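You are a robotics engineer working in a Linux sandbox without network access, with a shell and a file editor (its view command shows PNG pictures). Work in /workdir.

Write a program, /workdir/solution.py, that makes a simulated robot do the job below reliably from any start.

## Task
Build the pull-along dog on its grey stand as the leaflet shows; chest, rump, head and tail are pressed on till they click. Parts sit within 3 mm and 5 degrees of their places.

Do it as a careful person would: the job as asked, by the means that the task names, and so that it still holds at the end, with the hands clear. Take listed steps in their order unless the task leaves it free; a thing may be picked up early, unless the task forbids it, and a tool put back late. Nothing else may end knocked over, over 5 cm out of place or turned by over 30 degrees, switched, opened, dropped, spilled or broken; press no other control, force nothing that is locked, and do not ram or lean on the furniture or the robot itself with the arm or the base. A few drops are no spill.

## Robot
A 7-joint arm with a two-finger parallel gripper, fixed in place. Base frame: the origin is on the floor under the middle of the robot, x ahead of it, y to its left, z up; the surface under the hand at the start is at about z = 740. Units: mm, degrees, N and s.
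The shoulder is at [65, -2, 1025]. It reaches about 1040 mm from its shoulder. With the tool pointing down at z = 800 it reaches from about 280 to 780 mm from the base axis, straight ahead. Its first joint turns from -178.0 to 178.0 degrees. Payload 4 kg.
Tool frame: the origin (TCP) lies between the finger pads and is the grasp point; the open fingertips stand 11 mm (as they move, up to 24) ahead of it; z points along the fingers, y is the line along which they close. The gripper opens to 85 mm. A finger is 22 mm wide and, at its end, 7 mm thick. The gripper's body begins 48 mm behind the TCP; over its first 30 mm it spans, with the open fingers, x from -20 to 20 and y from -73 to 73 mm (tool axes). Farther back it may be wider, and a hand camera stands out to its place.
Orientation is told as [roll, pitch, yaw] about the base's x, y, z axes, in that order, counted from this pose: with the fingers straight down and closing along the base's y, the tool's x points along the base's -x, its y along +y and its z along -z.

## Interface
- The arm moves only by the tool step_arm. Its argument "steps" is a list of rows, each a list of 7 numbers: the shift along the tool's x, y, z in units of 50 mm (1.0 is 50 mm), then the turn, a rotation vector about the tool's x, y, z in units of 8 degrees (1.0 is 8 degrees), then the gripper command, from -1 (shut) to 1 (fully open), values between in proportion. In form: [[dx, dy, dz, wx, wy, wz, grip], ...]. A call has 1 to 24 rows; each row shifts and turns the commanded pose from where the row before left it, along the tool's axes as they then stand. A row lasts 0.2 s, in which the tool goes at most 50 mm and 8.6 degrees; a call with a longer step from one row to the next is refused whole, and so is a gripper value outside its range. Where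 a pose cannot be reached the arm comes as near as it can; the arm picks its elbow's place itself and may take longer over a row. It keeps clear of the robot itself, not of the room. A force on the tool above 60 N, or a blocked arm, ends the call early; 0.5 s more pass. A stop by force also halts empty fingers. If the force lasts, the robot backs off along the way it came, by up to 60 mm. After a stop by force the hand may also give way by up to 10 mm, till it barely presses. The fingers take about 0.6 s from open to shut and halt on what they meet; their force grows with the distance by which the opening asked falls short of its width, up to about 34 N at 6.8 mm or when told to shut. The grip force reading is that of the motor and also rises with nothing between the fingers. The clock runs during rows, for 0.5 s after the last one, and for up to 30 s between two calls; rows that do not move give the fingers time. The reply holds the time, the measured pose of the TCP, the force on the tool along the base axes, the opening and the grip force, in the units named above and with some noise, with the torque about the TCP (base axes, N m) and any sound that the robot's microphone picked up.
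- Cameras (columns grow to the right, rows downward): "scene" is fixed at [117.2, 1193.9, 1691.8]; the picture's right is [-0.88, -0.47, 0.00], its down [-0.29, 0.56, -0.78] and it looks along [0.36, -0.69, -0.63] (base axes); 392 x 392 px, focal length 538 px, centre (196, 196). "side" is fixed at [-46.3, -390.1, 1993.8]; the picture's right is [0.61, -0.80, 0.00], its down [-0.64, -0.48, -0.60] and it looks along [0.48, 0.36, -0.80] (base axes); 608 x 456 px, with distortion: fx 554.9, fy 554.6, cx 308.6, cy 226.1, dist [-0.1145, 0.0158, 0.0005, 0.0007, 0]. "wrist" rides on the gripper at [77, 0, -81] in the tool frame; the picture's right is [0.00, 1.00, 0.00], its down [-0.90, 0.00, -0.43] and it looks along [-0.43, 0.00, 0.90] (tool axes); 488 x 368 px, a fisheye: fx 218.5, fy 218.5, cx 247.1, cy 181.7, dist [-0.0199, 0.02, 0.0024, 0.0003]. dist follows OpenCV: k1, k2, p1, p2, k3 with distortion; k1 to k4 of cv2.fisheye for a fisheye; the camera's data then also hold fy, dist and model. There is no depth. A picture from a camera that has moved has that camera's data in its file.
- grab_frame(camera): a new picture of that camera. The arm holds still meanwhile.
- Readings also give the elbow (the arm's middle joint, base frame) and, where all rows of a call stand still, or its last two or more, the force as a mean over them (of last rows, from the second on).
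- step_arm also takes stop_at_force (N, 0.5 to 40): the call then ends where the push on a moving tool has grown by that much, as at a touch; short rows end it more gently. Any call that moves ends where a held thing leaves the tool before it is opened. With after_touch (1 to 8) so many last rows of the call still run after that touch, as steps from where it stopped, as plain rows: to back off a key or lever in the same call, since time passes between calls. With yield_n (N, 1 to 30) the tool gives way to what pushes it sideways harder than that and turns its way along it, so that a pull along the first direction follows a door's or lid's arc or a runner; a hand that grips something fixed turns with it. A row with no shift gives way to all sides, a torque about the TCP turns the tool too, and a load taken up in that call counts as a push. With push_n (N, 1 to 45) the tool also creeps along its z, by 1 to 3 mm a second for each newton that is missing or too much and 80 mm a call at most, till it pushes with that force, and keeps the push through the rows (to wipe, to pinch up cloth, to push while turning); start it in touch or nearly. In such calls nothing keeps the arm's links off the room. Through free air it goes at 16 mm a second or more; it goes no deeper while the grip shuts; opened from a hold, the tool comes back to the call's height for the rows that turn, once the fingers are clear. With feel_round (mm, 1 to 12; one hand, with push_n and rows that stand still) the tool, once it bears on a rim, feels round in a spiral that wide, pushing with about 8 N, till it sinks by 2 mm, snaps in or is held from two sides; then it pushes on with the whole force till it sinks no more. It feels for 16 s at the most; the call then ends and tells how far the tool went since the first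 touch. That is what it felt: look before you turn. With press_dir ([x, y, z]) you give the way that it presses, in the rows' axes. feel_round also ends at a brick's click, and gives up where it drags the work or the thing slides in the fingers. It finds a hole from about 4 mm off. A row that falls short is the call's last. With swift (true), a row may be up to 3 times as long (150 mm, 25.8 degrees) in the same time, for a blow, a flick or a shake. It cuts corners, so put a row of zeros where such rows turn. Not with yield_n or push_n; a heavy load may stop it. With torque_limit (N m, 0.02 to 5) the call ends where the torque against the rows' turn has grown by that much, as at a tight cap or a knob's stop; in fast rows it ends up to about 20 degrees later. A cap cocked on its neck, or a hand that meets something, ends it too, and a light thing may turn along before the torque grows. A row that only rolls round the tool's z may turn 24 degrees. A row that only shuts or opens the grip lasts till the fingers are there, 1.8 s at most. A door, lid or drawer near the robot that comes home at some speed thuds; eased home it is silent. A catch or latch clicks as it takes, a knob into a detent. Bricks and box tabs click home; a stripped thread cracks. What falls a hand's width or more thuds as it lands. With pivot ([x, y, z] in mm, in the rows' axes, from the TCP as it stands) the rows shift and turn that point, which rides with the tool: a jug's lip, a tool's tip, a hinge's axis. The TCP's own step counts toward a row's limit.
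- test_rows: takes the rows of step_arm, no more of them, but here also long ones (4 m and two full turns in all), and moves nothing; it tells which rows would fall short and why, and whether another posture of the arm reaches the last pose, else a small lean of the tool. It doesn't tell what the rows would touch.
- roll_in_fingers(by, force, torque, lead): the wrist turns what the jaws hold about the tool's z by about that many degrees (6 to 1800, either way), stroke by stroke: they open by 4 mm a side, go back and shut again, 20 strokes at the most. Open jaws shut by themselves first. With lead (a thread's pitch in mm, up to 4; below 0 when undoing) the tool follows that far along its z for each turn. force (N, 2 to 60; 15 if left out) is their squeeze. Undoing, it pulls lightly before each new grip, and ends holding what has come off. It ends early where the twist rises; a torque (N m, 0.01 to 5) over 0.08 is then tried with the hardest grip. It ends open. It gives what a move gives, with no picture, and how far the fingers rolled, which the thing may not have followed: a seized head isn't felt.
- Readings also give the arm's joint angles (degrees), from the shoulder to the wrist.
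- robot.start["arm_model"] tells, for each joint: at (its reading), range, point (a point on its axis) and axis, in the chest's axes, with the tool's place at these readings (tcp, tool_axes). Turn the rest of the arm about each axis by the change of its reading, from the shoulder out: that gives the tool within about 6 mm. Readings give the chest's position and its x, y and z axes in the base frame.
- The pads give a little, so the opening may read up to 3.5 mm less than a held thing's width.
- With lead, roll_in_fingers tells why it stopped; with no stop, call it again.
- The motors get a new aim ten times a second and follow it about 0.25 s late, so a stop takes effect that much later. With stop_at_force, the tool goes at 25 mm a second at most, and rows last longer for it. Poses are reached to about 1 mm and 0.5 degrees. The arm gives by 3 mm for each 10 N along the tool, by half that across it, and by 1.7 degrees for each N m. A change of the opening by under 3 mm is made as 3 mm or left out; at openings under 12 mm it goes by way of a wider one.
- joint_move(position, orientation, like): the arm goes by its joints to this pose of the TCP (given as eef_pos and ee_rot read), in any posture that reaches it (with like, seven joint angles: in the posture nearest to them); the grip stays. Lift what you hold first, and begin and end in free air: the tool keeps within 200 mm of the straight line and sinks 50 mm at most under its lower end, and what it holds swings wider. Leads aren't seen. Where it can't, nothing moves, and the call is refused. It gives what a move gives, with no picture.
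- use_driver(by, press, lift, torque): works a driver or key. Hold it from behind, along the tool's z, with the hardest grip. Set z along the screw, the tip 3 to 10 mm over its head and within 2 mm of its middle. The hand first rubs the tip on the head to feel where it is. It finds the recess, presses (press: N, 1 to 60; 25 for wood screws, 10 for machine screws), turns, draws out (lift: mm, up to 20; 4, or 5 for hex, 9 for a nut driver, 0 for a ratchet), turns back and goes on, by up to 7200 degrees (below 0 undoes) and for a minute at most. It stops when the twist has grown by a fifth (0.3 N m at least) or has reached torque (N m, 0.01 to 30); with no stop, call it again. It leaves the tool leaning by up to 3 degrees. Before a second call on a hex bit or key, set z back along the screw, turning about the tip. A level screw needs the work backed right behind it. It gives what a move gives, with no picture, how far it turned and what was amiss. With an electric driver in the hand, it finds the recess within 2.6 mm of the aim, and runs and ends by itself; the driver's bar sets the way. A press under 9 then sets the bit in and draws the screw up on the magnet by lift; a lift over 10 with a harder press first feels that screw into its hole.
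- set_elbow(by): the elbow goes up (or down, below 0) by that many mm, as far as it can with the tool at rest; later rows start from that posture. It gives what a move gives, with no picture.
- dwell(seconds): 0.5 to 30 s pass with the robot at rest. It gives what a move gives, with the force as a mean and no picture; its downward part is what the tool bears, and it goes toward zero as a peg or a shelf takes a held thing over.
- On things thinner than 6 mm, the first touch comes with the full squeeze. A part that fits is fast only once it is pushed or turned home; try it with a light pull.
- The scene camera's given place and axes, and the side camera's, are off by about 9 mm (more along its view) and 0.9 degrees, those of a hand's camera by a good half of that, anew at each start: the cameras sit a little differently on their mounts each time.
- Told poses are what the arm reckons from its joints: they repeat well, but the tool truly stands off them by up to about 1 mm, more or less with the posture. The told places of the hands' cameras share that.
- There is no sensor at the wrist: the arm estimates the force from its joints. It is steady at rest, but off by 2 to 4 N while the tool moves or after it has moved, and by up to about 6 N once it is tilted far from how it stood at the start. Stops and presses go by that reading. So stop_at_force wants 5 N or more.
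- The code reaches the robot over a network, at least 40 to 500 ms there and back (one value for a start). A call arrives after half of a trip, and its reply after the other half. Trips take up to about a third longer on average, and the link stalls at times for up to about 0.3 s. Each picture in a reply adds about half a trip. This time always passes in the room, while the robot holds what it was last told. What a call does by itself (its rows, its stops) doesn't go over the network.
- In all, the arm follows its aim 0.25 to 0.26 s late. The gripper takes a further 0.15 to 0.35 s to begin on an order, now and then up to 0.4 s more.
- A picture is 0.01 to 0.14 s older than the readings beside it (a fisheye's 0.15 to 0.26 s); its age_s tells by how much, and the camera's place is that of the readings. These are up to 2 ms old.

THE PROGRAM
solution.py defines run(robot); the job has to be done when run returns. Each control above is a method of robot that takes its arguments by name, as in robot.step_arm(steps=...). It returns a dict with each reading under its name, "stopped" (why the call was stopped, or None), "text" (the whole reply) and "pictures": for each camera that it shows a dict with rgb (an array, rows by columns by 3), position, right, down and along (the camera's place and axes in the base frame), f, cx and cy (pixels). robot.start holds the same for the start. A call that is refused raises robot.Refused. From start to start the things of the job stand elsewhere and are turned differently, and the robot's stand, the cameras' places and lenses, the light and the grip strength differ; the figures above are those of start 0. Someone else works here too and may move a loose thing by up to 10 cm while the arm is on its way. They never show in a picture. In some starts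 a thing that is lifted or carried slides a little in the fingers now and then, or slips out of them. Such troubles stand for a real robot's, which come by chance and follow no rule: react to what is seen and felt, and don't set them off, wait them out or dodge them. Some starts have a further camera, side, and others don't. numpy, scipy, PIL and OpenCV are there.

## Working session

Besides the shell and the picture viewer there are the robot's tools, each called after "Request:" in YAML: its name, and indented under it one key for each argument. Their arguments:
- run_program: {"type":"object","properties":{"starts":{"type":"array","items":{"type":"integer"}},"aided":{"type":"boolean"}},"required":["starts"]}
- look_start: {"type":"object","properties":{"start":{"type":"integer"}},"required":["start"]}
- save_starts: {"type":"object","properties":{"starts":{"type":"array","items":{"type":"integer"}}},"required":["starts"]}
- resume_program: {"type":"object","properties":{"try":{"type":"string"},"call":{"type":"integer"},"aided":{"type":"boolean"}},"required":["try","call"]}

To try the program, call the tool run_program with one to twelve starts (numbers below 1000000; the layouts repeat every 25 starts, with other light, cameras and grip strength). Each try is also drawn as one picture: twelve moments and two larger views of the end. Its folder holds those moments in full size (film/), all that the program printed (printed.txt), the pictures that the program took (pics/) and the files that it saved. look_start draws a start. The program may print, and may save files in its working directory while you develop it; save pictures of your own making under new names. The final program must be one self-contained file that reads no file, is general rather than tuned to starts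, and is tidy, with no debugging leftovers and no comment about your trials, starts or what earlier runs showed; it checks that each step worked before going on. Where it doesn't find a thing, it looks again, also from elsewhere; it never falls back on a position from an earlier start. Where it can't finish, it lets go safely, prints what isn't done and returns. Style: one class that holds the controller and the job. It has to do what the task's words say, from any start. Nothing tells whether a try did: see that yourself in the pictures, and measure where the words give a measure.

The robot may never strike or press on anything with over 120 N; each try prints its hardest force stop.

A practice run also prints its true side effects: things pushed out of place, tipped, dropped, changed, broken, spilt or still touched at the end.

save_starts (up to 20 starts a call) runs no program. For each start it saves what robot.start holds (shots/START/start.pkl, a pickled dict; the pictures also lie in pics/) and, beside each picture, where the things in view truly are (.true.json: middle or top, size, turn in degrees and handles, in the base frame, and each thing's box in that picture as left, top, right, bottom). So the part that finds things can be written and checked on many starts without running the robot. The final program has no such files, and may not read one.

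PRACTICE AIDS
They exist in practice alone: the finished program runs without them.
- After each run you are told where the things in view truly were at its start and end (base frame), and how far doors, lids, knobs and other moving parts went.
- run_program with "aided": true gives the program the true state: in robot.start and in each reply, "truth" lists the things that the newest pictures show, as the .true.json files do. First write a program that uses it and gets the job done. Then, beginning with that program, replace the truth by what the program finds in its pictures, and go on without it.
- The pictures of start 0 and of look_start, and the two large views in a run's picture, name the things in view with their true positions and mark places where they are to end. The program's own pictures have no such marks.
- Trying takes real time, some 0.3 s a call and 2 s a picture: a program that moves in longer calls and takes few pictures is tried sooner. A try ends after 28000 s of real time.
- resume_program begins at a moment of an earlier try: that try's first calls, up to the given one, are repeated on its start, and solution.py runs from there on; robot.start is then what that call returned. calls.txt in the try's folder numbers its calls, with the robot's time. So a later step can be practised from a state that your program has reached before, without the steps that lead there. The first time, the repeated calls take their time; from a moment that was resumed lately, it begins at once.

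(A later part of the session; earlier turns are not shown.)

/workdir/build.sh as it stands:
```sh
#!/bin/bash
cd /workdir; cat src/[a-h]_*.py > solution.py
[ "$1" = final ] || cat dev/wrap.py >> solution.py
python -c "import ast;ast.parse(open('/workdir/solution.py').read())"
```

```bash
cd /workdir; cat src/f_find.py src/g_plan.py
```

```text
    # ------------------------------------------------------------ finding things

    def blobs(self, views, colour, least):
        """Patches of a colour that nothing known accounts for: (view, ray), the largest first."""
        found = []
        for view in views:
            camera = self.camera(view)
            patch = (view.shares[colour] * view.lit)[::2, ::2] > 0.5
            rays = view.rays[patch] @ camera[:3, :3].T
            met = self.trace(view, rays, self.items + [view.hand])[1]
            patch[patch] = ~np.isin(met, (colour, PAPER, BLACK, SHADE)) & self.on_table(camera[:3, 3], rays)
            patch = cv2.morphologyEx(patch.astype(np.uint8), cv2.MORPH_OPEN, np.ones((2, 2)))
            count, labels = cv2.connectedComponents(patch)
            for label in range(1, count):
                rays = view.rays[labels == label] @ camera[:3, :3].T
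                ray = unit(rays.mean(0))
                cell = 2 * (TABLE_Z + 20 - camera[2, 3]) / ray[2] / view.lens["f"]
                if len(rays) * cell ** 2 > least:
                    found.append((len(rays), view, ray))
        return [(view, ray) for _, view, ray in sorted(found, key=lambda blob: -blob[0])]

    def window(self, view, centre, half, count):
        """A square of rays round a place, with how much better each colour explains them than the known things do."""
        camera = self.camera(view)
        origin, toward = camera[:3, 3], unit(centre - camera[:3, 3])
        right = unit(np.cross(camera[:3, 1], toward))
        grid = np.linspace(-half, half, count)
        rays = unit(centre - origin + grid[:, None] * right + grid[:, None, None] * np.cross(toward, right))
        pixels = to_pixels(view.lens, rays @ camera[:3, :3])
        rays = rays.reshape(-1, 3)
        shares = np.array([sample(s, pixels).ravel() for s in view.shares])
        shares[PAPER] = 1 - shares[TABLE]
        shares[BLACK] = shares[SHADE]
        depth, met = self.trace(view, rays, self.items + [view.hand])
        gains = np.log((0.1 + shares) / (0.1 + shares[met, np.arange(len(met))]))
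        gains *= (sample(view.lit, pixels).ravel() > 0.9) & self.on_table(origin, rays) & (met != BLACK)
        distance = np.linalg.norm(centre - origin)
        return SimpleNamespace(origin=origin, rays=rays, gains=gains, shares=shares, depth=depth, distance=distance,
                               pixels=(2 * half / count / distance * view.lens["f"]) ** 2)

    @staticmethod
    def worth(item, windows):
        """How much better the windows are explained with the thing there, and the share of it that shows its colour."""
        back = inverse(item.pose)
        gain, shown, agreed = 0.0, 8.0, 8.0
        for w in windows:
            far, colour = cast(apply(back, w.origin), w.rays @ back[:3, :3].T, item.model)
            front = np.flatnonzero((far < w.depth) & w.gains.any(axis=0))
            gain += w.pixels * w.gains[colour[front], front].sum()
            shown += w.pixels * len(front)
            agreed += w.pixels * w.shares[colour[front], front].sum()
        return gain, agreed / shown

    def guesses(self, kind, view, ray, askew):
        """Things of this kind, in the ways it can lie, laid over the patch that the ray points at."""
        model, origin = MODELS[kind], self.camera(view)[:3, 3]
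        corners = corners_of(model)
        middle, radius = (corners.min(0) + corners.max(0)) / 2, np.linalg.norm(np.ptp(corners, axis=0)) / 2
        centre = origin + ray * (TABLE_Z + 20 - origin[2]) / ray[2]
        if kind == "leaflet":
            offsets = box(range(-120, 121, 40), range(-200, 201, 40), [0])
            return [thing(kind, resting(model, Z, centre + by, yaw)) for by in offsets for yaw in range(-20, 21, 10)]
        count, margin = 64, 14
        w = self.window(view, centre, radius * count / (count - 2 * margin), count)
        gains = np.where(w.depth < w.distance, np.maximum(w.gains, 0), w.gains).reshape(-1, count, count).astype(np.float32)
        grid = w.rays.reshape(count, count, 3)
        inner = grid[margin:-margin, margin:-margin]
        ups = ALL_WAYS if askew else PARTS[kind].rests if kind in PARTS else [Z]
        matches = []
        for up, yaw in itertools.product(ups, range(0, 360, 20 if askew else 15)):
            T = resting(model, up, centre, yaw)
            back = inverse(shifted(T, centre - apply(T, middle)))
            colours = cast(apply(back, origin), inner.reshape(-1, 3) @ back[:3, :3].T, model)[1].reshape(inner.shape[:2])
            score = sum(cv2.matchTemplate(gains[c], np.float32(colours == c), cv2.TM_CCORR)
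                        for c in np.unique(colours) if c != TABLE)
            i, j = np.add(np.unravel_index(np.argmax(score), score.shape), count // 2 - margin)
            matches.append((score.max(), T, grid[i - 1, j - 1] + grid[i, j]))
        matches.sort(key=lambda match: -match[0])
        things = []
        for _, T, toward in matches[:60 if askew else 24]:
            for lift in (0, 7, 14, 21, 28, 35, 45) if askew else (0,):
                at = apply(T, middle)
                things.append(thing(kind, shifted(T, origin + toward * (at[2] + lift - origin[2]) / toward[2] - at)))
                things[-1].askew = askew
        return things

    def identify(self, views, guesses, rivals=()):
        """Fits the likeliest guesses, and the rivals, to the views and gives the best, if it is good enough."""
        middles = np.array([middle_of(item) for item in guesses + list(rivals)])
        centre = np.median(middles, axis=0)
        size = max(np.linalg.norm(np.ptp(corners_of(item.model), axis=0)) for item in guesses + list(rivals))
        half = size / 2 + 15 + np.median(np.linalg.norm(middles - centre, axis=1))
        views = sorted([view for view in views if size > 400 or self.shows(view, centre)],
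                       key=lambda view: np.linalg.norm(self.camera(view)[:3, 3] - centre))[:3]
        windows = [self.window(view, centre, half, 90) for view in views]
        chosen = list(rivals)
        for item in sorted(guesses, key=lambda item: -self.worth(item, windows)[0]):
            if len(chosen) < 7 and not any(same_pose(item, other, 12, 25) for other in chosen):
                chosen.append(item)
        best, most = None, 0.0
        for item in chosen:
            edges = self.fit(views, [([item], FREE if item.askew else LYING)], (4 + size / 30, 2 + size / 50, 2.5, 1.5))[0]
            gain, agreed = self.worth(item, windows)
            space = min([space_between(item.model, item.pose, other.model, other.pose) for other in self.items
                         if not other.held and (item.kind, other.kind) != ("tail", "block")] + [25])
            score = gain * (2 + edges) * np.exp(min(space + 2, 0) / 10)
            if agreed > 0.42 and edges > 0.25 and score > most:
                best, most, item.edges, item.agreed = item, score, edges, agreed
        return best

    def shows(self, view, point):
        """Whether a point lies in the picture, clear of the fingers."""
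        camera = self.camera(view)
        pixel = to_pixels(view.lens, apply(inverse(camera), point))
        return (sample(view.lit, pixel[None, None])[0, 0] > 0.9
                and np.isinf(self.trace(view, unit(point - camera[:3, 3])[None], [view.hand])[0][0]))

    def missing(self):
        return [kind for kind, count in COUNTS.items() if sum(item.kind == kind for item in self.items) < count]

    def search(self, views, askew=False):
        """Looks in the views for whatever is missing."""
        for colour in (GREY, PAPER, ORANGE, RED, BLUE, WOOD, BROWN):
            tried = []
            if colour == BROWN and "tail" in self.missing() and (block := self.find("block")):
                item = self.identify(views, [thing("tail", block.pose @ pose((50 * s, 0, 50))) for s in BOTH])
                self.items += [item] if item else []
            while kinds := [kind for kind in self.missing() if MAIN_COLOUR[kind] == colour]:
                fresh = [(view, ray) for view, ray in self.blobs(views, colour, LEAST_PATCH[colour])
                         if not any(view is seen and angle(ray, before) < 2 for seen, before in tried)]
                if not fresh or len(tried) > 10:
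                    break
                tried.append(fresh[0])
                item = self.identify(views, [g for kind in kinds for g in self.guesses(kind, *fresh[0], askew)])
                if item is not None:
                    self.items.append(item)

    def loose(self, kind=None):
        return [item for item in self.items
                if item.kind in PARTS and kind in (None, item.kind) and not item.built and not item.held]

    def reidentify(self, views, part, askew=False):
        """Finds a part anew where it was thought to be; it stays the same thing if it lies much as before."""
        self.forget(part)
        middle = middle_of(part)
        view = min(views, key=lambda view: np.linalg.norm(self.camera(view)[:3, 3] - middle))
        ray = unit(middle - self.camera(view)[:3, 3])
        guesses = self.guesses(part.kind, view, ray, False) + (self.guesses(part.kind, view, ray, True) if askew else [])
        found = self.identify(views, guesses, [part])
        self.items += [found] if found else []
        return found

    def review(self, views):
        """Checks the loose things against new views. Tells whether any had left its place."""
        moved = []
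        for item in self.loose() + [item for item in self.items if item.kind == "block"]:
            middle = middle_of(item)
            near = [view for view in views
                    if self.shows(view, middle) and np.linalg.norm(self.camera(view)[:3, 3] - middle) < 520]
            self.forget(item)
            size = np.linalg.norm(np.ptp(corners_of(item.model), axis=0))
            if self.worth(item, [self.window(view, middle, size / 2, 40) for view in near])[1] < LEAST_AGREED[item.kind]:
                moved.append(item)
            else:
                self.items.append(item)
        self.search(views)
        return bool(moved)

    def survey(self, radius=600.0, side=90):
        """Looks over the whole table from above."""
        self.set_gap(OPEN)
        views = []
        for azimuth in sorted((38, 17, -4, -25, -46), reverse=self.tool[1, 3] > 0):
            self.travel(upright_tool(radius * heading(azimuth) + 1020 * Z, azimuth + side))
            views.append(self.look())
        if self.find("stand") is None:
            self.fit(views, [], (20, 14, 8, 4, 2), mount=MOUNT * (1, 1, 1, 0.01, 0.01, 0.01))
        self.review(views)
        return views

    def look_round(self, point, distance, yaws=(90, 180, 270)):
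        """Close views of a point from several sides."""
        self.set_gap(OPEN)
        azimuth, views = bearing(point), []
        lean = pose(turn=np.clip((np.hypot(*point[:2]) - 640) / 6, 0, 45) * heading(azimuth - 90))
        for yaw in sorted(yaws, reverse=self.joints[6] > 0):
            for further, tilt in itertools.product((0, 60), (-15, 0, 20)):
                tool = lean @ upright_tool((0, 0, 0), azimuth + yaw) @ pose(turn=tilt * Y)
                tool = shifted(tool, point - apply(tool, CAMERA_PLACE + (distance + further) * CAMERA_AXIS))
                if postures(tool[None])[1][0] < 8 and self.space_at(tool, OPEN) > 20:
                    self.travel(tool)
                    views.append(self.look())
                    break
        return views

    def calibrate(self, views):
        """Fits the stand, and the camera's seat on its mount, to views from all sides."""
        stand = self.find("stand")
        views = views + self.look_round(middle_of(stand), 220)
        if self.fit(views, [([stand], LYING * (1, 1, 0.3, 0.2, 0.2, 1))], (8, 5, 3, 2, 1.5, 1.5), mount=MOUNT)[0] < 0.5:
            self.forget(stand)
            raise RuntimeError("the stand was not seen well")
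        if stand.pose[1, 0] < 0:
            stand.pose = stand.pose @ pose(turn=180 * Z)  # the dog faces the robot's left
        stand.built = True
        for item in self.items:
            if item is not stand:
                self.fit(views, [([item], LYING / 2)], (3, 2))

    # ------------------------------------------------------------ choosing grasps

    def free_spots(self, part):
        """Two roomy places on the table, in easy reach and not far from the part."""
        stand = self.find("stand")
        here = middle_of(part) if not part.held else self.tool[:3, 3]
        spots = np.array([r * heading(a) for r in range(400, 660, 25) for a in range(-56, 57, 3)])
        spots = spots[(spots[:, 0] > stand.pose[0, 3] - 270) & (np.abs(spots[:, 1] - stand.pose[1, 3]) < 520)]
        room = np.full(len(spots), np.linalg.norm(np.ptp(corners_of(part.model), axis=0)) / 2 + 90)
        for item in self.items:
            if item is not part:
                apart = cKDTree(apply(item.pose, probes_of(item.model))[:, :2]).query(spots[:, :2])[0]
                room = np.minimum(room, apart - (35 if item is stand else 0))
        merit = room - 0.06 * np.linalg.norm((spots - here)[:, :2], axis=1) - 0.1 * np.abs(np.hypot(*spots.T[:2]) - 510)
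        first = spots[np.argmax(merit)]
        return first, spots[np.argmax(merit - 99 * (np.linalg.norm(spots - first, axis=1) < 130))]

    def resting_poses(self, part):
        facts = PARTS[part.kind]
        return [resting(part.model, up, spot, yaw) for spot in self.free_spots(part)
                for up in facts.rests[:facts.steady] for yaw in range(0, 360, 20)]

    @staticmethod
    def grasp_costs(kind, poses, ease):
        """What each grasp costs with the part at each pose; `ease` is the hand's tilt that costs 1."""
        grasps, widths, costs = grasps_of(kind)
        tools = np.reshape(poses, (-1, 1, 4, 4)) @ grasps
        x, y, z, height = np.moveaxis(tools[..., 2, :], -1, 0)
        tilt = np.degrees(np.arccos(np.clip(-z, -1, 1)))
        tips = height + z * tip_ahead(widths) - 11 * np.abs(x) - (widths / 2 + 7) * np.abs(y)
        likely = (tilt < 63) & (tips > TABLE_Z + 1.2) & (height + 90 * x - 70 * z > TABLE_Z)
        total = np.full(tilt.shape, np.inf)
        total[likely] = postures(tools[likely])[1] + (tilt[likely] / ease) ** 2
        return total + costs

    def crowding(self, tool, width, part):
        """What it costs to take or leave a part with the hand there: inf where the hand has no room."""
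        back, up = tool @ pose(-BACK_OFF * Z), shifted(tool, 40 * Z)
        space = 8.0
        for T, gap in ((tool, width), (tool, width + 8), (tool @ pose(-20 * Z), width + 8),
                       (shifted(tool, 20 * Z), width), (up, width), (back, OPEN)):
            space = min(space, self.space_at(T, min(gap, OPEN), [part]) - (6 if T is back else 0))
            if space < 1:
                return np.inf
        return (8 - space) ** 2 / 8 + postures(np.array([back, up]))[1].max() / 2

    def plan(self, part, goals):
        """The next grasp for a part, its width, where to put the part then, and whether that is a goal.

        The cheapest chain of grasps and resting poses is checked for room, link by link, till one holds.
        """
        grasps, widths, _ = grasps_of(part.kind)
        rests = self.resting_poses(part)
        poses = [part.pose] + rests + goals
        costs = np.vstack([self.grasp_costs(part.kind, [part.pose] + rests, 22), self.grasp_costs(part.kind, goals, 11)])
        costs += 3 * self.setbacks * self.chance.random(len(grasps))
        between, checked, known = slice(1, len(rests) + 1), set(), {}
        for _ in range(1500):
            after = np.r_[np.full(len(rests) + 1, np.inf), np.zeros(len(goals))]
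            onward = (costs + after[:, None]).min(0)
            for _ in range(3):
                after[between] = REGRASP + (costs[between] + onward).min(1)
                onward = (costs + after[:, None]).min(0)
            if np.isinf(costs[0] + onward).all():
                break
            chain, at = [], 0
            while at <= len(rests):
                grasp = np.argmin(costs[at] + onward)
                chain += [(at, grasp), (at := np.argmin(costs[:, grasp] + after), grasp)]
            if checked.issuperset(chain):
                at, grasp = chain[1]
                return grasps[grasp], widths[grasp], poses[at], at > len(rests)
            for at, grasp in set(chain) - checked:
                tool = poses[at] @ grasps[grasp]
                key = (tool.round(1) + 0.0).tobytes()
                known[key] = known[key] if key in known else self.crowding(tool, widths[grasp], part)
                costs[at, grasp] += known[key]
                checked.add((at, grasp))
        return None
```

```bash
cd /workdir; cat src/h_job.py dev/wrap.py dev/off.py dev/tplan.py dev/tfind.py
```

```text
    # ------------------------------------------------------------ handling parts

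    def take(self, part, grasp, width):
        """Grips a part, from just behind its grasp, and lifts it."""
        tool = part.pose @ grasp
        gaps = [min(width + extra, OPEN) for extra in (24, 16, 12)]
        self.set_gap(next((gap for gap in gaps if self.space_at(tool, gap, [part]) > 4), min(width + 8, OPEN)))
        self.move(tool @ pose(-38 * Z))
        self.follow([tool], 10, stop_at_force=10)
        if self.stopped:
            raise RuntimeError(f"the hand met something on its way to the {part.kind}")
        self.set_gap(0)
        if not width - 5 < self.gap < width + 3:
            raise RuntimeError(f"the {part.kind} is not between the fingers")
        part.pose = inverse(self.tool) @ part.pose
        part.held, part.askew, part.width, self.load = True, False, width, part
        self.move(shifted(self.tool, 40 * Z), stride=15)

    def release(self):
        """Opens the fingers a little and draws them back."""
        part = self.load
        part.pose, part.held, self.load = self.tool @ part.pose, False, None
        self.set_gap(min(part.width + 8, OPEN))
        self.move(self.tool @ pose(-BACK_OFF * Z), stride=20)
        self.set_gap(OPEN)

    def measure_load(self, others=()):
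        """Measures how the part sits in the fingers, and the things it is to meet, in one picture."""
        view = self.look()
        self.check_load()
        edges = self.fit([view], [([self.load], HELD)] + ([(others, SETTLED)] if others else []))
        return edges

    def put_down(self, target):
        part = self.load
        self.travel(shifted(target @ inverse(part.pose), 30 * Z))
        self.measure_load()
        aim = target @ inverse(part.pose)
        self.move(shifted(aim, 10 * Z))
        self.follow([shifted(aim, -0.5 * Z)], 5, stop_at_force=6)
        self.release()
        part.pose = target

    def fetch(self, kind, goals, part=None):
        """Takes a part in a grasp that suits one of the goals, regrasping it as needed. Gives that goal."""
        for _ in range(10):
            part = part if part in self.items else self.choose(kind)
            step = self.plan(part, goals)
            if step is None:
                raise RuntimeError(f"there is no grasp for the {kind}")
            grasp, width, target, final = step
            self.set_gap(OPEN)
            self.travel(part.pose @ grasp @ pose(-BACK_OFF * Z))
            before, view = thing(kind, part.pose), self.look()
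            if self.reidentify([view], part) is not part or not same_pose(part, before, 6, 8):
                self.review([view])
                continue
            self.take(part, grasp, width)
            if final:
                return target
            self.put_down(target)
        raise RuntimeError(f"the {kind} could not be brought into a fitting grasp")

    def choose(self, kind):
        if not self.loose(kind):
            self.survey()
        if not self.loose(kind):
            raise RuntimeError(f"the {kind} was not found")
        return min(self.loose(kind), key=lambda item: np.linalg.norm(middle_of(item) - self.find("stand").pose[:3, 3]))

    def insert(self, host, place):
        """Lines the held part up over its place and pushes it in."""
        part, facts = self.load, PARTS[self.load.kind]
        hover = (facts.entry + 8) * Z
        self.travel(shifted(host.pose @ place @ inverse(part.pose), hover + 10 * Z))
        for _ in range(3):
            self.measure_load([host])
            aim = host.pose @ place @ inverse(part.pose)
            if np.linalg.norm(aim[:3, 3] + hover - self.tool[:3, 3]) < 1.5:
                break
            self.move(shifted(aim, hover))
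        self.clicked = False
        self.follow([shifted(aim, -1 * Z)], 4, stop_at_force=8)
        down = self.tool[:3, :3].T @ -Z
        self.note("short", self.tool[:3, 3] - aim[:3, 3])
        if self.tool[2, 3] - aim[2, 3] > facts.entry - 4:
            self.send([np.zeros(6)] * 3, push_n=10, feel_round=4, press_dir=down.tolist())
            self.note("short", self.tool[:3, 3] - aim[:3, 3])
        if facts.clicks and not self.clicked:
            self.send([np.zeros(6)] * 8, push_n=30, press_dir=down.tolist())
            self.note("short", self.tool[:3, 3] - aim[:3, 3])
        self.release()
        part.pose = host.pose @ place
        part.built = True
        view = self.look()
        edges = self.fit([view], [([part], FREE / 2), ([host], SETTLED)])
        off = inverse(host.pose @ place) @ part.pose
        self.note("seat", off[:3, 3], turn_of(off), np.array(edges))

    def build(self):
        self.calibrate(self.survey())
        for kind, host, place in STEPS:
            host = self.find(host)
            target = self.fetch(kind, list(host.pose @ place @ PARTS[kind].alike))
            self.insert(host, inverse(host.pose) @ target)


def run(robot):
    DogBuilder(robot).build()


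# ---- development wrapper
import pickle, time, traceback, re
np.set_printoptions(precision=1, suppress=True, linewidth=200)
LOG = open('log.txt', 'w'); SHOTS = []
class Spy:
    def __init__(s, robot): s.r = robot; s.start = robot.start; s.Refused = robot.Refused; s.n = 0; s.t = 0; s.truth = None
    def __getattr__(s, name):
        f = getattr(s.r, name)
        def call(**k):
            o = f(**k); s.n += 1; s.t = o.get('t', s.t); s.truth = o.get('truth', s.truth)
            opts = {a: (np.round(b, 2).tolist() if a == 'press_dir' else b) for a, b in k.items() if a not in ('steps', 'position', 'orientation', 'like', 'camera', 'seconds')}
            extra = [l for l in o['text'].split('\n') if not re.match(r'(t|eef_pos|ee_rot|force|ft_torque|finger_gap|gripper_force|joint angles|elbow|chest position|chest axes):', l) and l.strip()]
            if name != 'grab_frame' and (opts or extra or name == 'joint_move' or VERBOSE):
                log(f"    {name}{len(k.get('steps', ''))} {opts} p={o['eef_pos']} F={o['force']} gap={o['finger_gap']} gf={o['gripper_force']}", ' | '.join(extra)[:300])
            return o
        return call
VERBOSE = False
def log(*a):
    print(f'[{SPY.n} {SPY.t:.0f}s]', *a, file=LOG, flush=True)
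def brief(x):
    if isinstance(x, SimpleNamespace) and hasattr(x, 'kind'): return f"{x.kind}@{middle_of(x)}" + (f" e={x.edges:.2f} a={x.agreed:.2f}" if hasattr(x, 'edges') else '')
    if isinstance(x, np.ndarray) and x.shape == (4, 4): return f"T({x[:3,3]} z={np.round(x[:3,2]*100).astype(int)} x={np.round(x[:3,0]*100).astype(int)})"
    if isinstance(x, (list, tuple)): return '[' + ' '.join(brief(y) for y in x[:4]) + ']' if len(x) < 5 else f'[{len(x)}]'
    if isinstance(x, SimpleNamespace): return 'v'
    if isinstance(x, float): return f'{x:.2f}'
    return str(x)
class Dev(DogBuilder):
    def note(s, *a): log('  ', *a)
    def look(s):
        v = DogBuilder.look(s)
        p = dict(v.lens); p['rgb'] = cv2.imencode('.png', p['rgb'])[1]
        p.update(tcp=s.tool[:3, 3], R=s.tool[:3, :3], gap=s.gap, truth=SPY.truth, call=SPY.n, mount=s.mount.copy(),
                 items=[(i.kind, i.pose.copy(), i.held, i.built, i.askew) for i in s.items])
        pickle.dump(p, PK); PK.flush(); SHOTS.append(0); log('   shot', len(SHOTS) - 1, brief(s.tool), 'q', s.joints.round().astype(int))
        return v
def traced(name, before):
    f = getattr(DogBuilder, name)
    def g(s, *a, **k):
        if before: log(name, *map(brief, a))
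        t = time.process_time(); r = f(s, *a, **k)
        if not before: log(' ', name, *map(brief, a), '->', brief(r), f'{time.process_time()-t:.1f}s')
        return r
    setattr(Dev, name, g)
for nm in 'survey calibrate fetch take put_down insert release straighten set_aside recover inspect press_home'.split():
    if hasattr(DogBuilder, nm): traced(nm, True)
for nm in 'plan reidentify measure_load review'.split(): traced(nm, False)
def run(robot):
    global SPY, PK
    SPY = Spy(robot); PK = open('views.pkl', 'wb'); b = Dev(SPY)
    try: b.build()
    except Exception: log(traceback.format_exc()); print(traceback.format_exc()[-500:])
    log('mount', b.mount[:3, 3], turn_of(b.mount), 'cpu', time.process_time())
    for i in b.items: log('item', brief(i), i.built)
import sys; sys.path.insert(0,'/workdir/dev')
import pickle, time
from cam import load, sheet, view as vview, cal9
import cam as CAM
exec(open('/workdir/src/a_head.py').read()+open('/workdir/src/b_models.py').read()+open('/workdir/src/b_parts.py').read()+open('/workdir/src/c_camera.py').read())
np.set_printoptions(precision=2,suppress=True,linewidth=160)
import os
exec(''.join(open('/workdir/src/'+f).read() for f in sorted(os.listdir('/workdir/src')) if f[0] in 'defgh'))
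class V(DogBuilder):
    def __init__(s): s.items=[];s.mount=np.eye(4);s.load=None
    all=property(lambda s:s.items,lambda s,x:setattr(s,'items',x))
    def things(s): return s.items
def mk(v,c): return v.make_view(c,pose(c['tcp'],c['R']),c['gap'])
def overlay(v,view,items,width=None,n=400,res=False):
    c=dict(view.lens);cam=v.camera(view);c['position']=cam[:3,3];c['right'],c['down'],c['along']=cam[:3,:3].T
    L=[v.outline(view,it,[o for o in v.things() if not any(o is i for i in items)]+list(items)+[view.hand]) for it in items]
    px=np.vstack([l.pixels for l in L])
    if not len(px): return np.zeros((n,n,3),np.uint8)
    m=(px.min(0)+px.max(0))/2;w=width or (px.max(0)-px.min(0)).max()+14;s=n/w
    M=np.array([[s,0,n/2-s*m[0]],[0,s,n/2-s*m[1]]])
    im=cv2.warpAffine((255*np.clip(view.image*0.8,0,1)**0.8).astype(np.uint8),M,(n,n),flags=cv2.INTER_CUBIC)
    for l in L:
        if not len(l.pixels): continue
        o,cl=v.find_edges(view,l,2.)
        for p,oo,k in zip(l.pixels,o,cl):
            q=M@np.r_[p,1];cv2.circle(im,(int(q[0]*16),int(q[1]*16)),18,(0,255,0) if abs(oo)<.5 and k>.3 else (255,0,255) if k<=.3 else (255,255,0) if oo>0 else (0,200,255),-1,cv2.LINE_AA,4)
    return im
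def truth_pose(t):
    k={'toy chassis':'chassis','pair of toy wheels':'wheels','toy collar':'collar','toy ear':'ear','toy dog chest':'chest','spotted toy rump':'rump','toy dog head':'head','toy tail':'tail','peg block':'block'}.get(t['name'])
    if k is None: return None
    R=pose(turn=(t['yaw']+(0 if k=='wheels' else 180))*Z)
    if k=='chest': R=R@pose(turn=-90*X)
    if k=='ear': R=R@pose(turn=t['tilt']*X)
    it=thing(k,R); it.pose=shifted(R,np.array(t['centre'])-middle_of(it)); return it


def over(n): return load(f'/workdir/runs/0{10 if n<112 else 11}_start{n}')
def truths(S):
    T={}
    for c in S:
        for t in c['truth']: T[t['name'],tuple(np.round(np.array(t['centre'])/1))]=t
    out=[]
    for t in T.values():
        if not any(o['name']==t['name'] and np.linalg.norm(np.subtract(o['centre'],t['centre']))<5 for o in out): out.append(t)
    return out
import os;os.environ['OMP_NUM_THREADS']=os.environ['OPENBLAS_NUM_THREADS']='1'
exec(open('/workdir/dev/off.py').read())
cal=pickle.load(open('/workdir/dev/cal2.pkl','rb'))
def one(n):
    v=V();v.setbacks=0;v.chance=np.random.default_rng(0);T=truths(over(n));v.tool=np.eye(4)
    v.items=[x for x in map(truth_pose,T) if x]+[thing('stand',cal[n][1])]
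    for it in v.items:
        if it.kind=='wheels': it.pose=resting(it.model,Z,middle_of(it),bearing(it.pose[:3,0]))
        if it.kind=='ear' and middle_of(it)[2]>750: it.pose=resting(it.model,PARTS['ear'].rests[0],(450,400),0)
    lf=[x for x in T if 'leaf' in x['name']][0];it=thing('leaflet',pose(turn=(lf['yaw']+90)*Z));it.pose=shifted(it.pose,np.r_[lf['centre'][:2],872.5]-middle_of(it));v.items.append(it)
    out=f'{n}';t=time.time()
    for kind,host,place in STEPS:
        host=v.find(host);part=v.choose(kind);out+=f' | {kind[:4]}'
        for k in range(5):
            st=v.plan(part,list(host.pose@place@PARTS[kind].alike))
            if st is None: out+=' NONE';part.pose=host.pose@place;break
            g,w,tg,fin=st;tl=lambda P:round(angle((P@g)[:3,2],-Z))
            out+=f' {w:.0f}:{tl(part.pose)}>{tl(tg)}';part.pose=tg
            if fin: break
        part.built=True
    return out+f' t={time.time()-t:.0f}'
if __name__=='__main__':
    import multiprocessing as mp
    ns=[int(a) for a in sys.argv[1:]] or range(100,124)
    with mp.Pool(2) as p:
        for o in p.imap(one,ns): print(o,flush=True)
import os;os.environ['OMP_NUM_THREADS']=os.environ['OPENBLAS_NUM_THREADS']='1'
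exec(open('/workdir/dev/off.py').read())
cv2.setNumThreads(1)
cal=pickle.load(open('/workdir/dev/cal2.pkl','rb'))
def one(n):
    S=over(n);v=V();T=truths(S);t=time.time()
    W=[mk(v,c) for c in S]
    v.fit(W,[],(20,14,8,4,2),mount=MOUNT*(1,1,1,.01,.01,.01))
    d=inverse(cal[n][0])@v.mount;out=f'{n} m0 {np.round(d[:3,3],1)}'
    v.search(W)
    out+=f' t={time.time()-t:.0f} missing={v.missing()}'
    tp=[x for x in map(truth_pose,T) if x]+[thing('stand',cal[n][1])]
    lf=[x for x in T if 'leaf' in x['name']][0];it=thing('leaflet',pose(turn=(lf['yaw']+90)*Z));it.pose=shifted(it.pose,np.r_[lf['centre'][:2],872.5]-middle_of(it));tp.append(it)
    lo=[]
    for it in v.items:
        c=min([x for x in tp if x.kind==it.kind],key=lambda x:np.linalg.norm(middle_of(x)-middle_of(it)))
        lo.append((round(it.edges,2),round(it.agreed,2),it.kind))
        if not same_pose(it,c,9 if it.kind!='leaflet' else 16,18 if it.kind in('wheels','collar','tail') else 8): out+=f'\n    BAD {it.kind} {middle_of(it)-middle_of(c)} turn {turn_of(it.pose@inverse(c.pose))} e={it.edges:.2f} a={it.agreed:.2f}'
    return out.replace(' t=',f' worst {min(lo)} {min(lo,key=lambda x:x[1])} t=')
if __name__=='__main__':
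    import multiprocessing as mp
    ns=[int(a) for a in sys.argv[1:]] or range(100,124)
    with mp.Pool(2) as p:
        for o in p.imap(one,ns): print(o,flush=True)
```

View /workdir/start0/pics/000_scene.png

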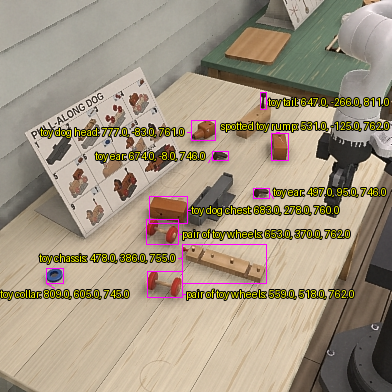

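```bash
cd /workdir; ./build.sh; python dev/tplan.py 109
```

```text
109 | chas 40:0>0 | whee 8:0>0 70:0>0 | whee 70:30>0 | ches 14:0>0 14:45>45 40:0>0 | rump 40:0>0 | coll 38:0>0 | head 40:0>0 | ear 21:13>13 20:47>15 | ear 21:11>13 19:62>0 | tail 18:0>0 t=9
```

Request:
run_program:
  starts: [109]
  aided: true

```text
start 109: the program ran to its end; ended at 391 s after 234 calls; force stops 0; side effects: pup collar is still touched; picture: runs/012_start109/film.png
truly, at the start (base frame, mm): toy chassis middle [521.0, 280.0, 755.0], turned 75.0 degrees; pair of toy wheels middle [656.0, 199.0, 762.0], turned -96.0 degrees; pair of toy wheels middle [649.0, 421.0, 762.0], turned -98.0 degrees; toy collar middle [518.0, 545.0, 745.0], turned 156.0 degrees; toy ear middle [751.0, -184.0, 746.0], turned -101.0 degrees; toy ear middle [700.0, -178.0, 746.0], turned -117.0 degrees; toy dog chest middle [500.0, -48.0, 760.0], turned -83.0 degrees; spotted toy rump middle [405.0, -251.0, 762.0], turned 72.0 degrees; toy dog head middle [509.0, 103.0, 761.0], turned 131.0 degrees; toy tail middle [610.0, -367.0, 811.0], turned -116.0 degrees; peg block middle [632.0, -322.0, 765.0], turned -116.0 degrees
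truly, at the end (base frame, mm): toy chassis middle [600.0, 103.0, 785.0], turned -90.0 degrees; pair of toy wheels middle [600.0, 155.0, 782.0], turned -90.0 degrees; pair of toy wheels middle [600.0, 35.0, 782.0], turned -90.0 degrees; toy collar middle [516.0, 545.0, 892.0], turned 156.0 degrees; toy ear middle [751.0, -184.0, 746.0], turned -101.0 degrees; toy ear middle [700.0, -178.0, 746.0], turned -117.0 degrees; toy dog chest middle [600.0, 142.0, 823.0], turned -90.0 degrees; spotted toy rump middle [600.0, 46.0, 810.0], turned -90.0 degrees; toy dog head middle [509.0, 103.0, 761.0], turned 131.0 degrees; toy tail middle [610.0, -367.0, 811.0], turned -116.0 degrees
^^^^^^^^^^^^^^^^^
  File "solution.py", line 597, in travel
    self.move(*self.route(target, joints, 18), stride=40 if self.load is None else 30)
    ~~~~~~~~~^^^^^^^^^^^^^^^^^^^^^^^^^^^^^^^^^^^^^^^^^^^^^^^^^^^^^^^^^^^^^^^^^^^^^^^^^
  File "solution.py", line 539, in move
    self.follow(list(waypoints), stride)
    ~~~~~~~~~~~^^^^^^^^^^^^^^^^^^^^^^^^^
  File "solution.py", line 528, in follow
    raise RuntimeError("the arm fell short of its path")
RuntimeError: the arm fell short of its path
```

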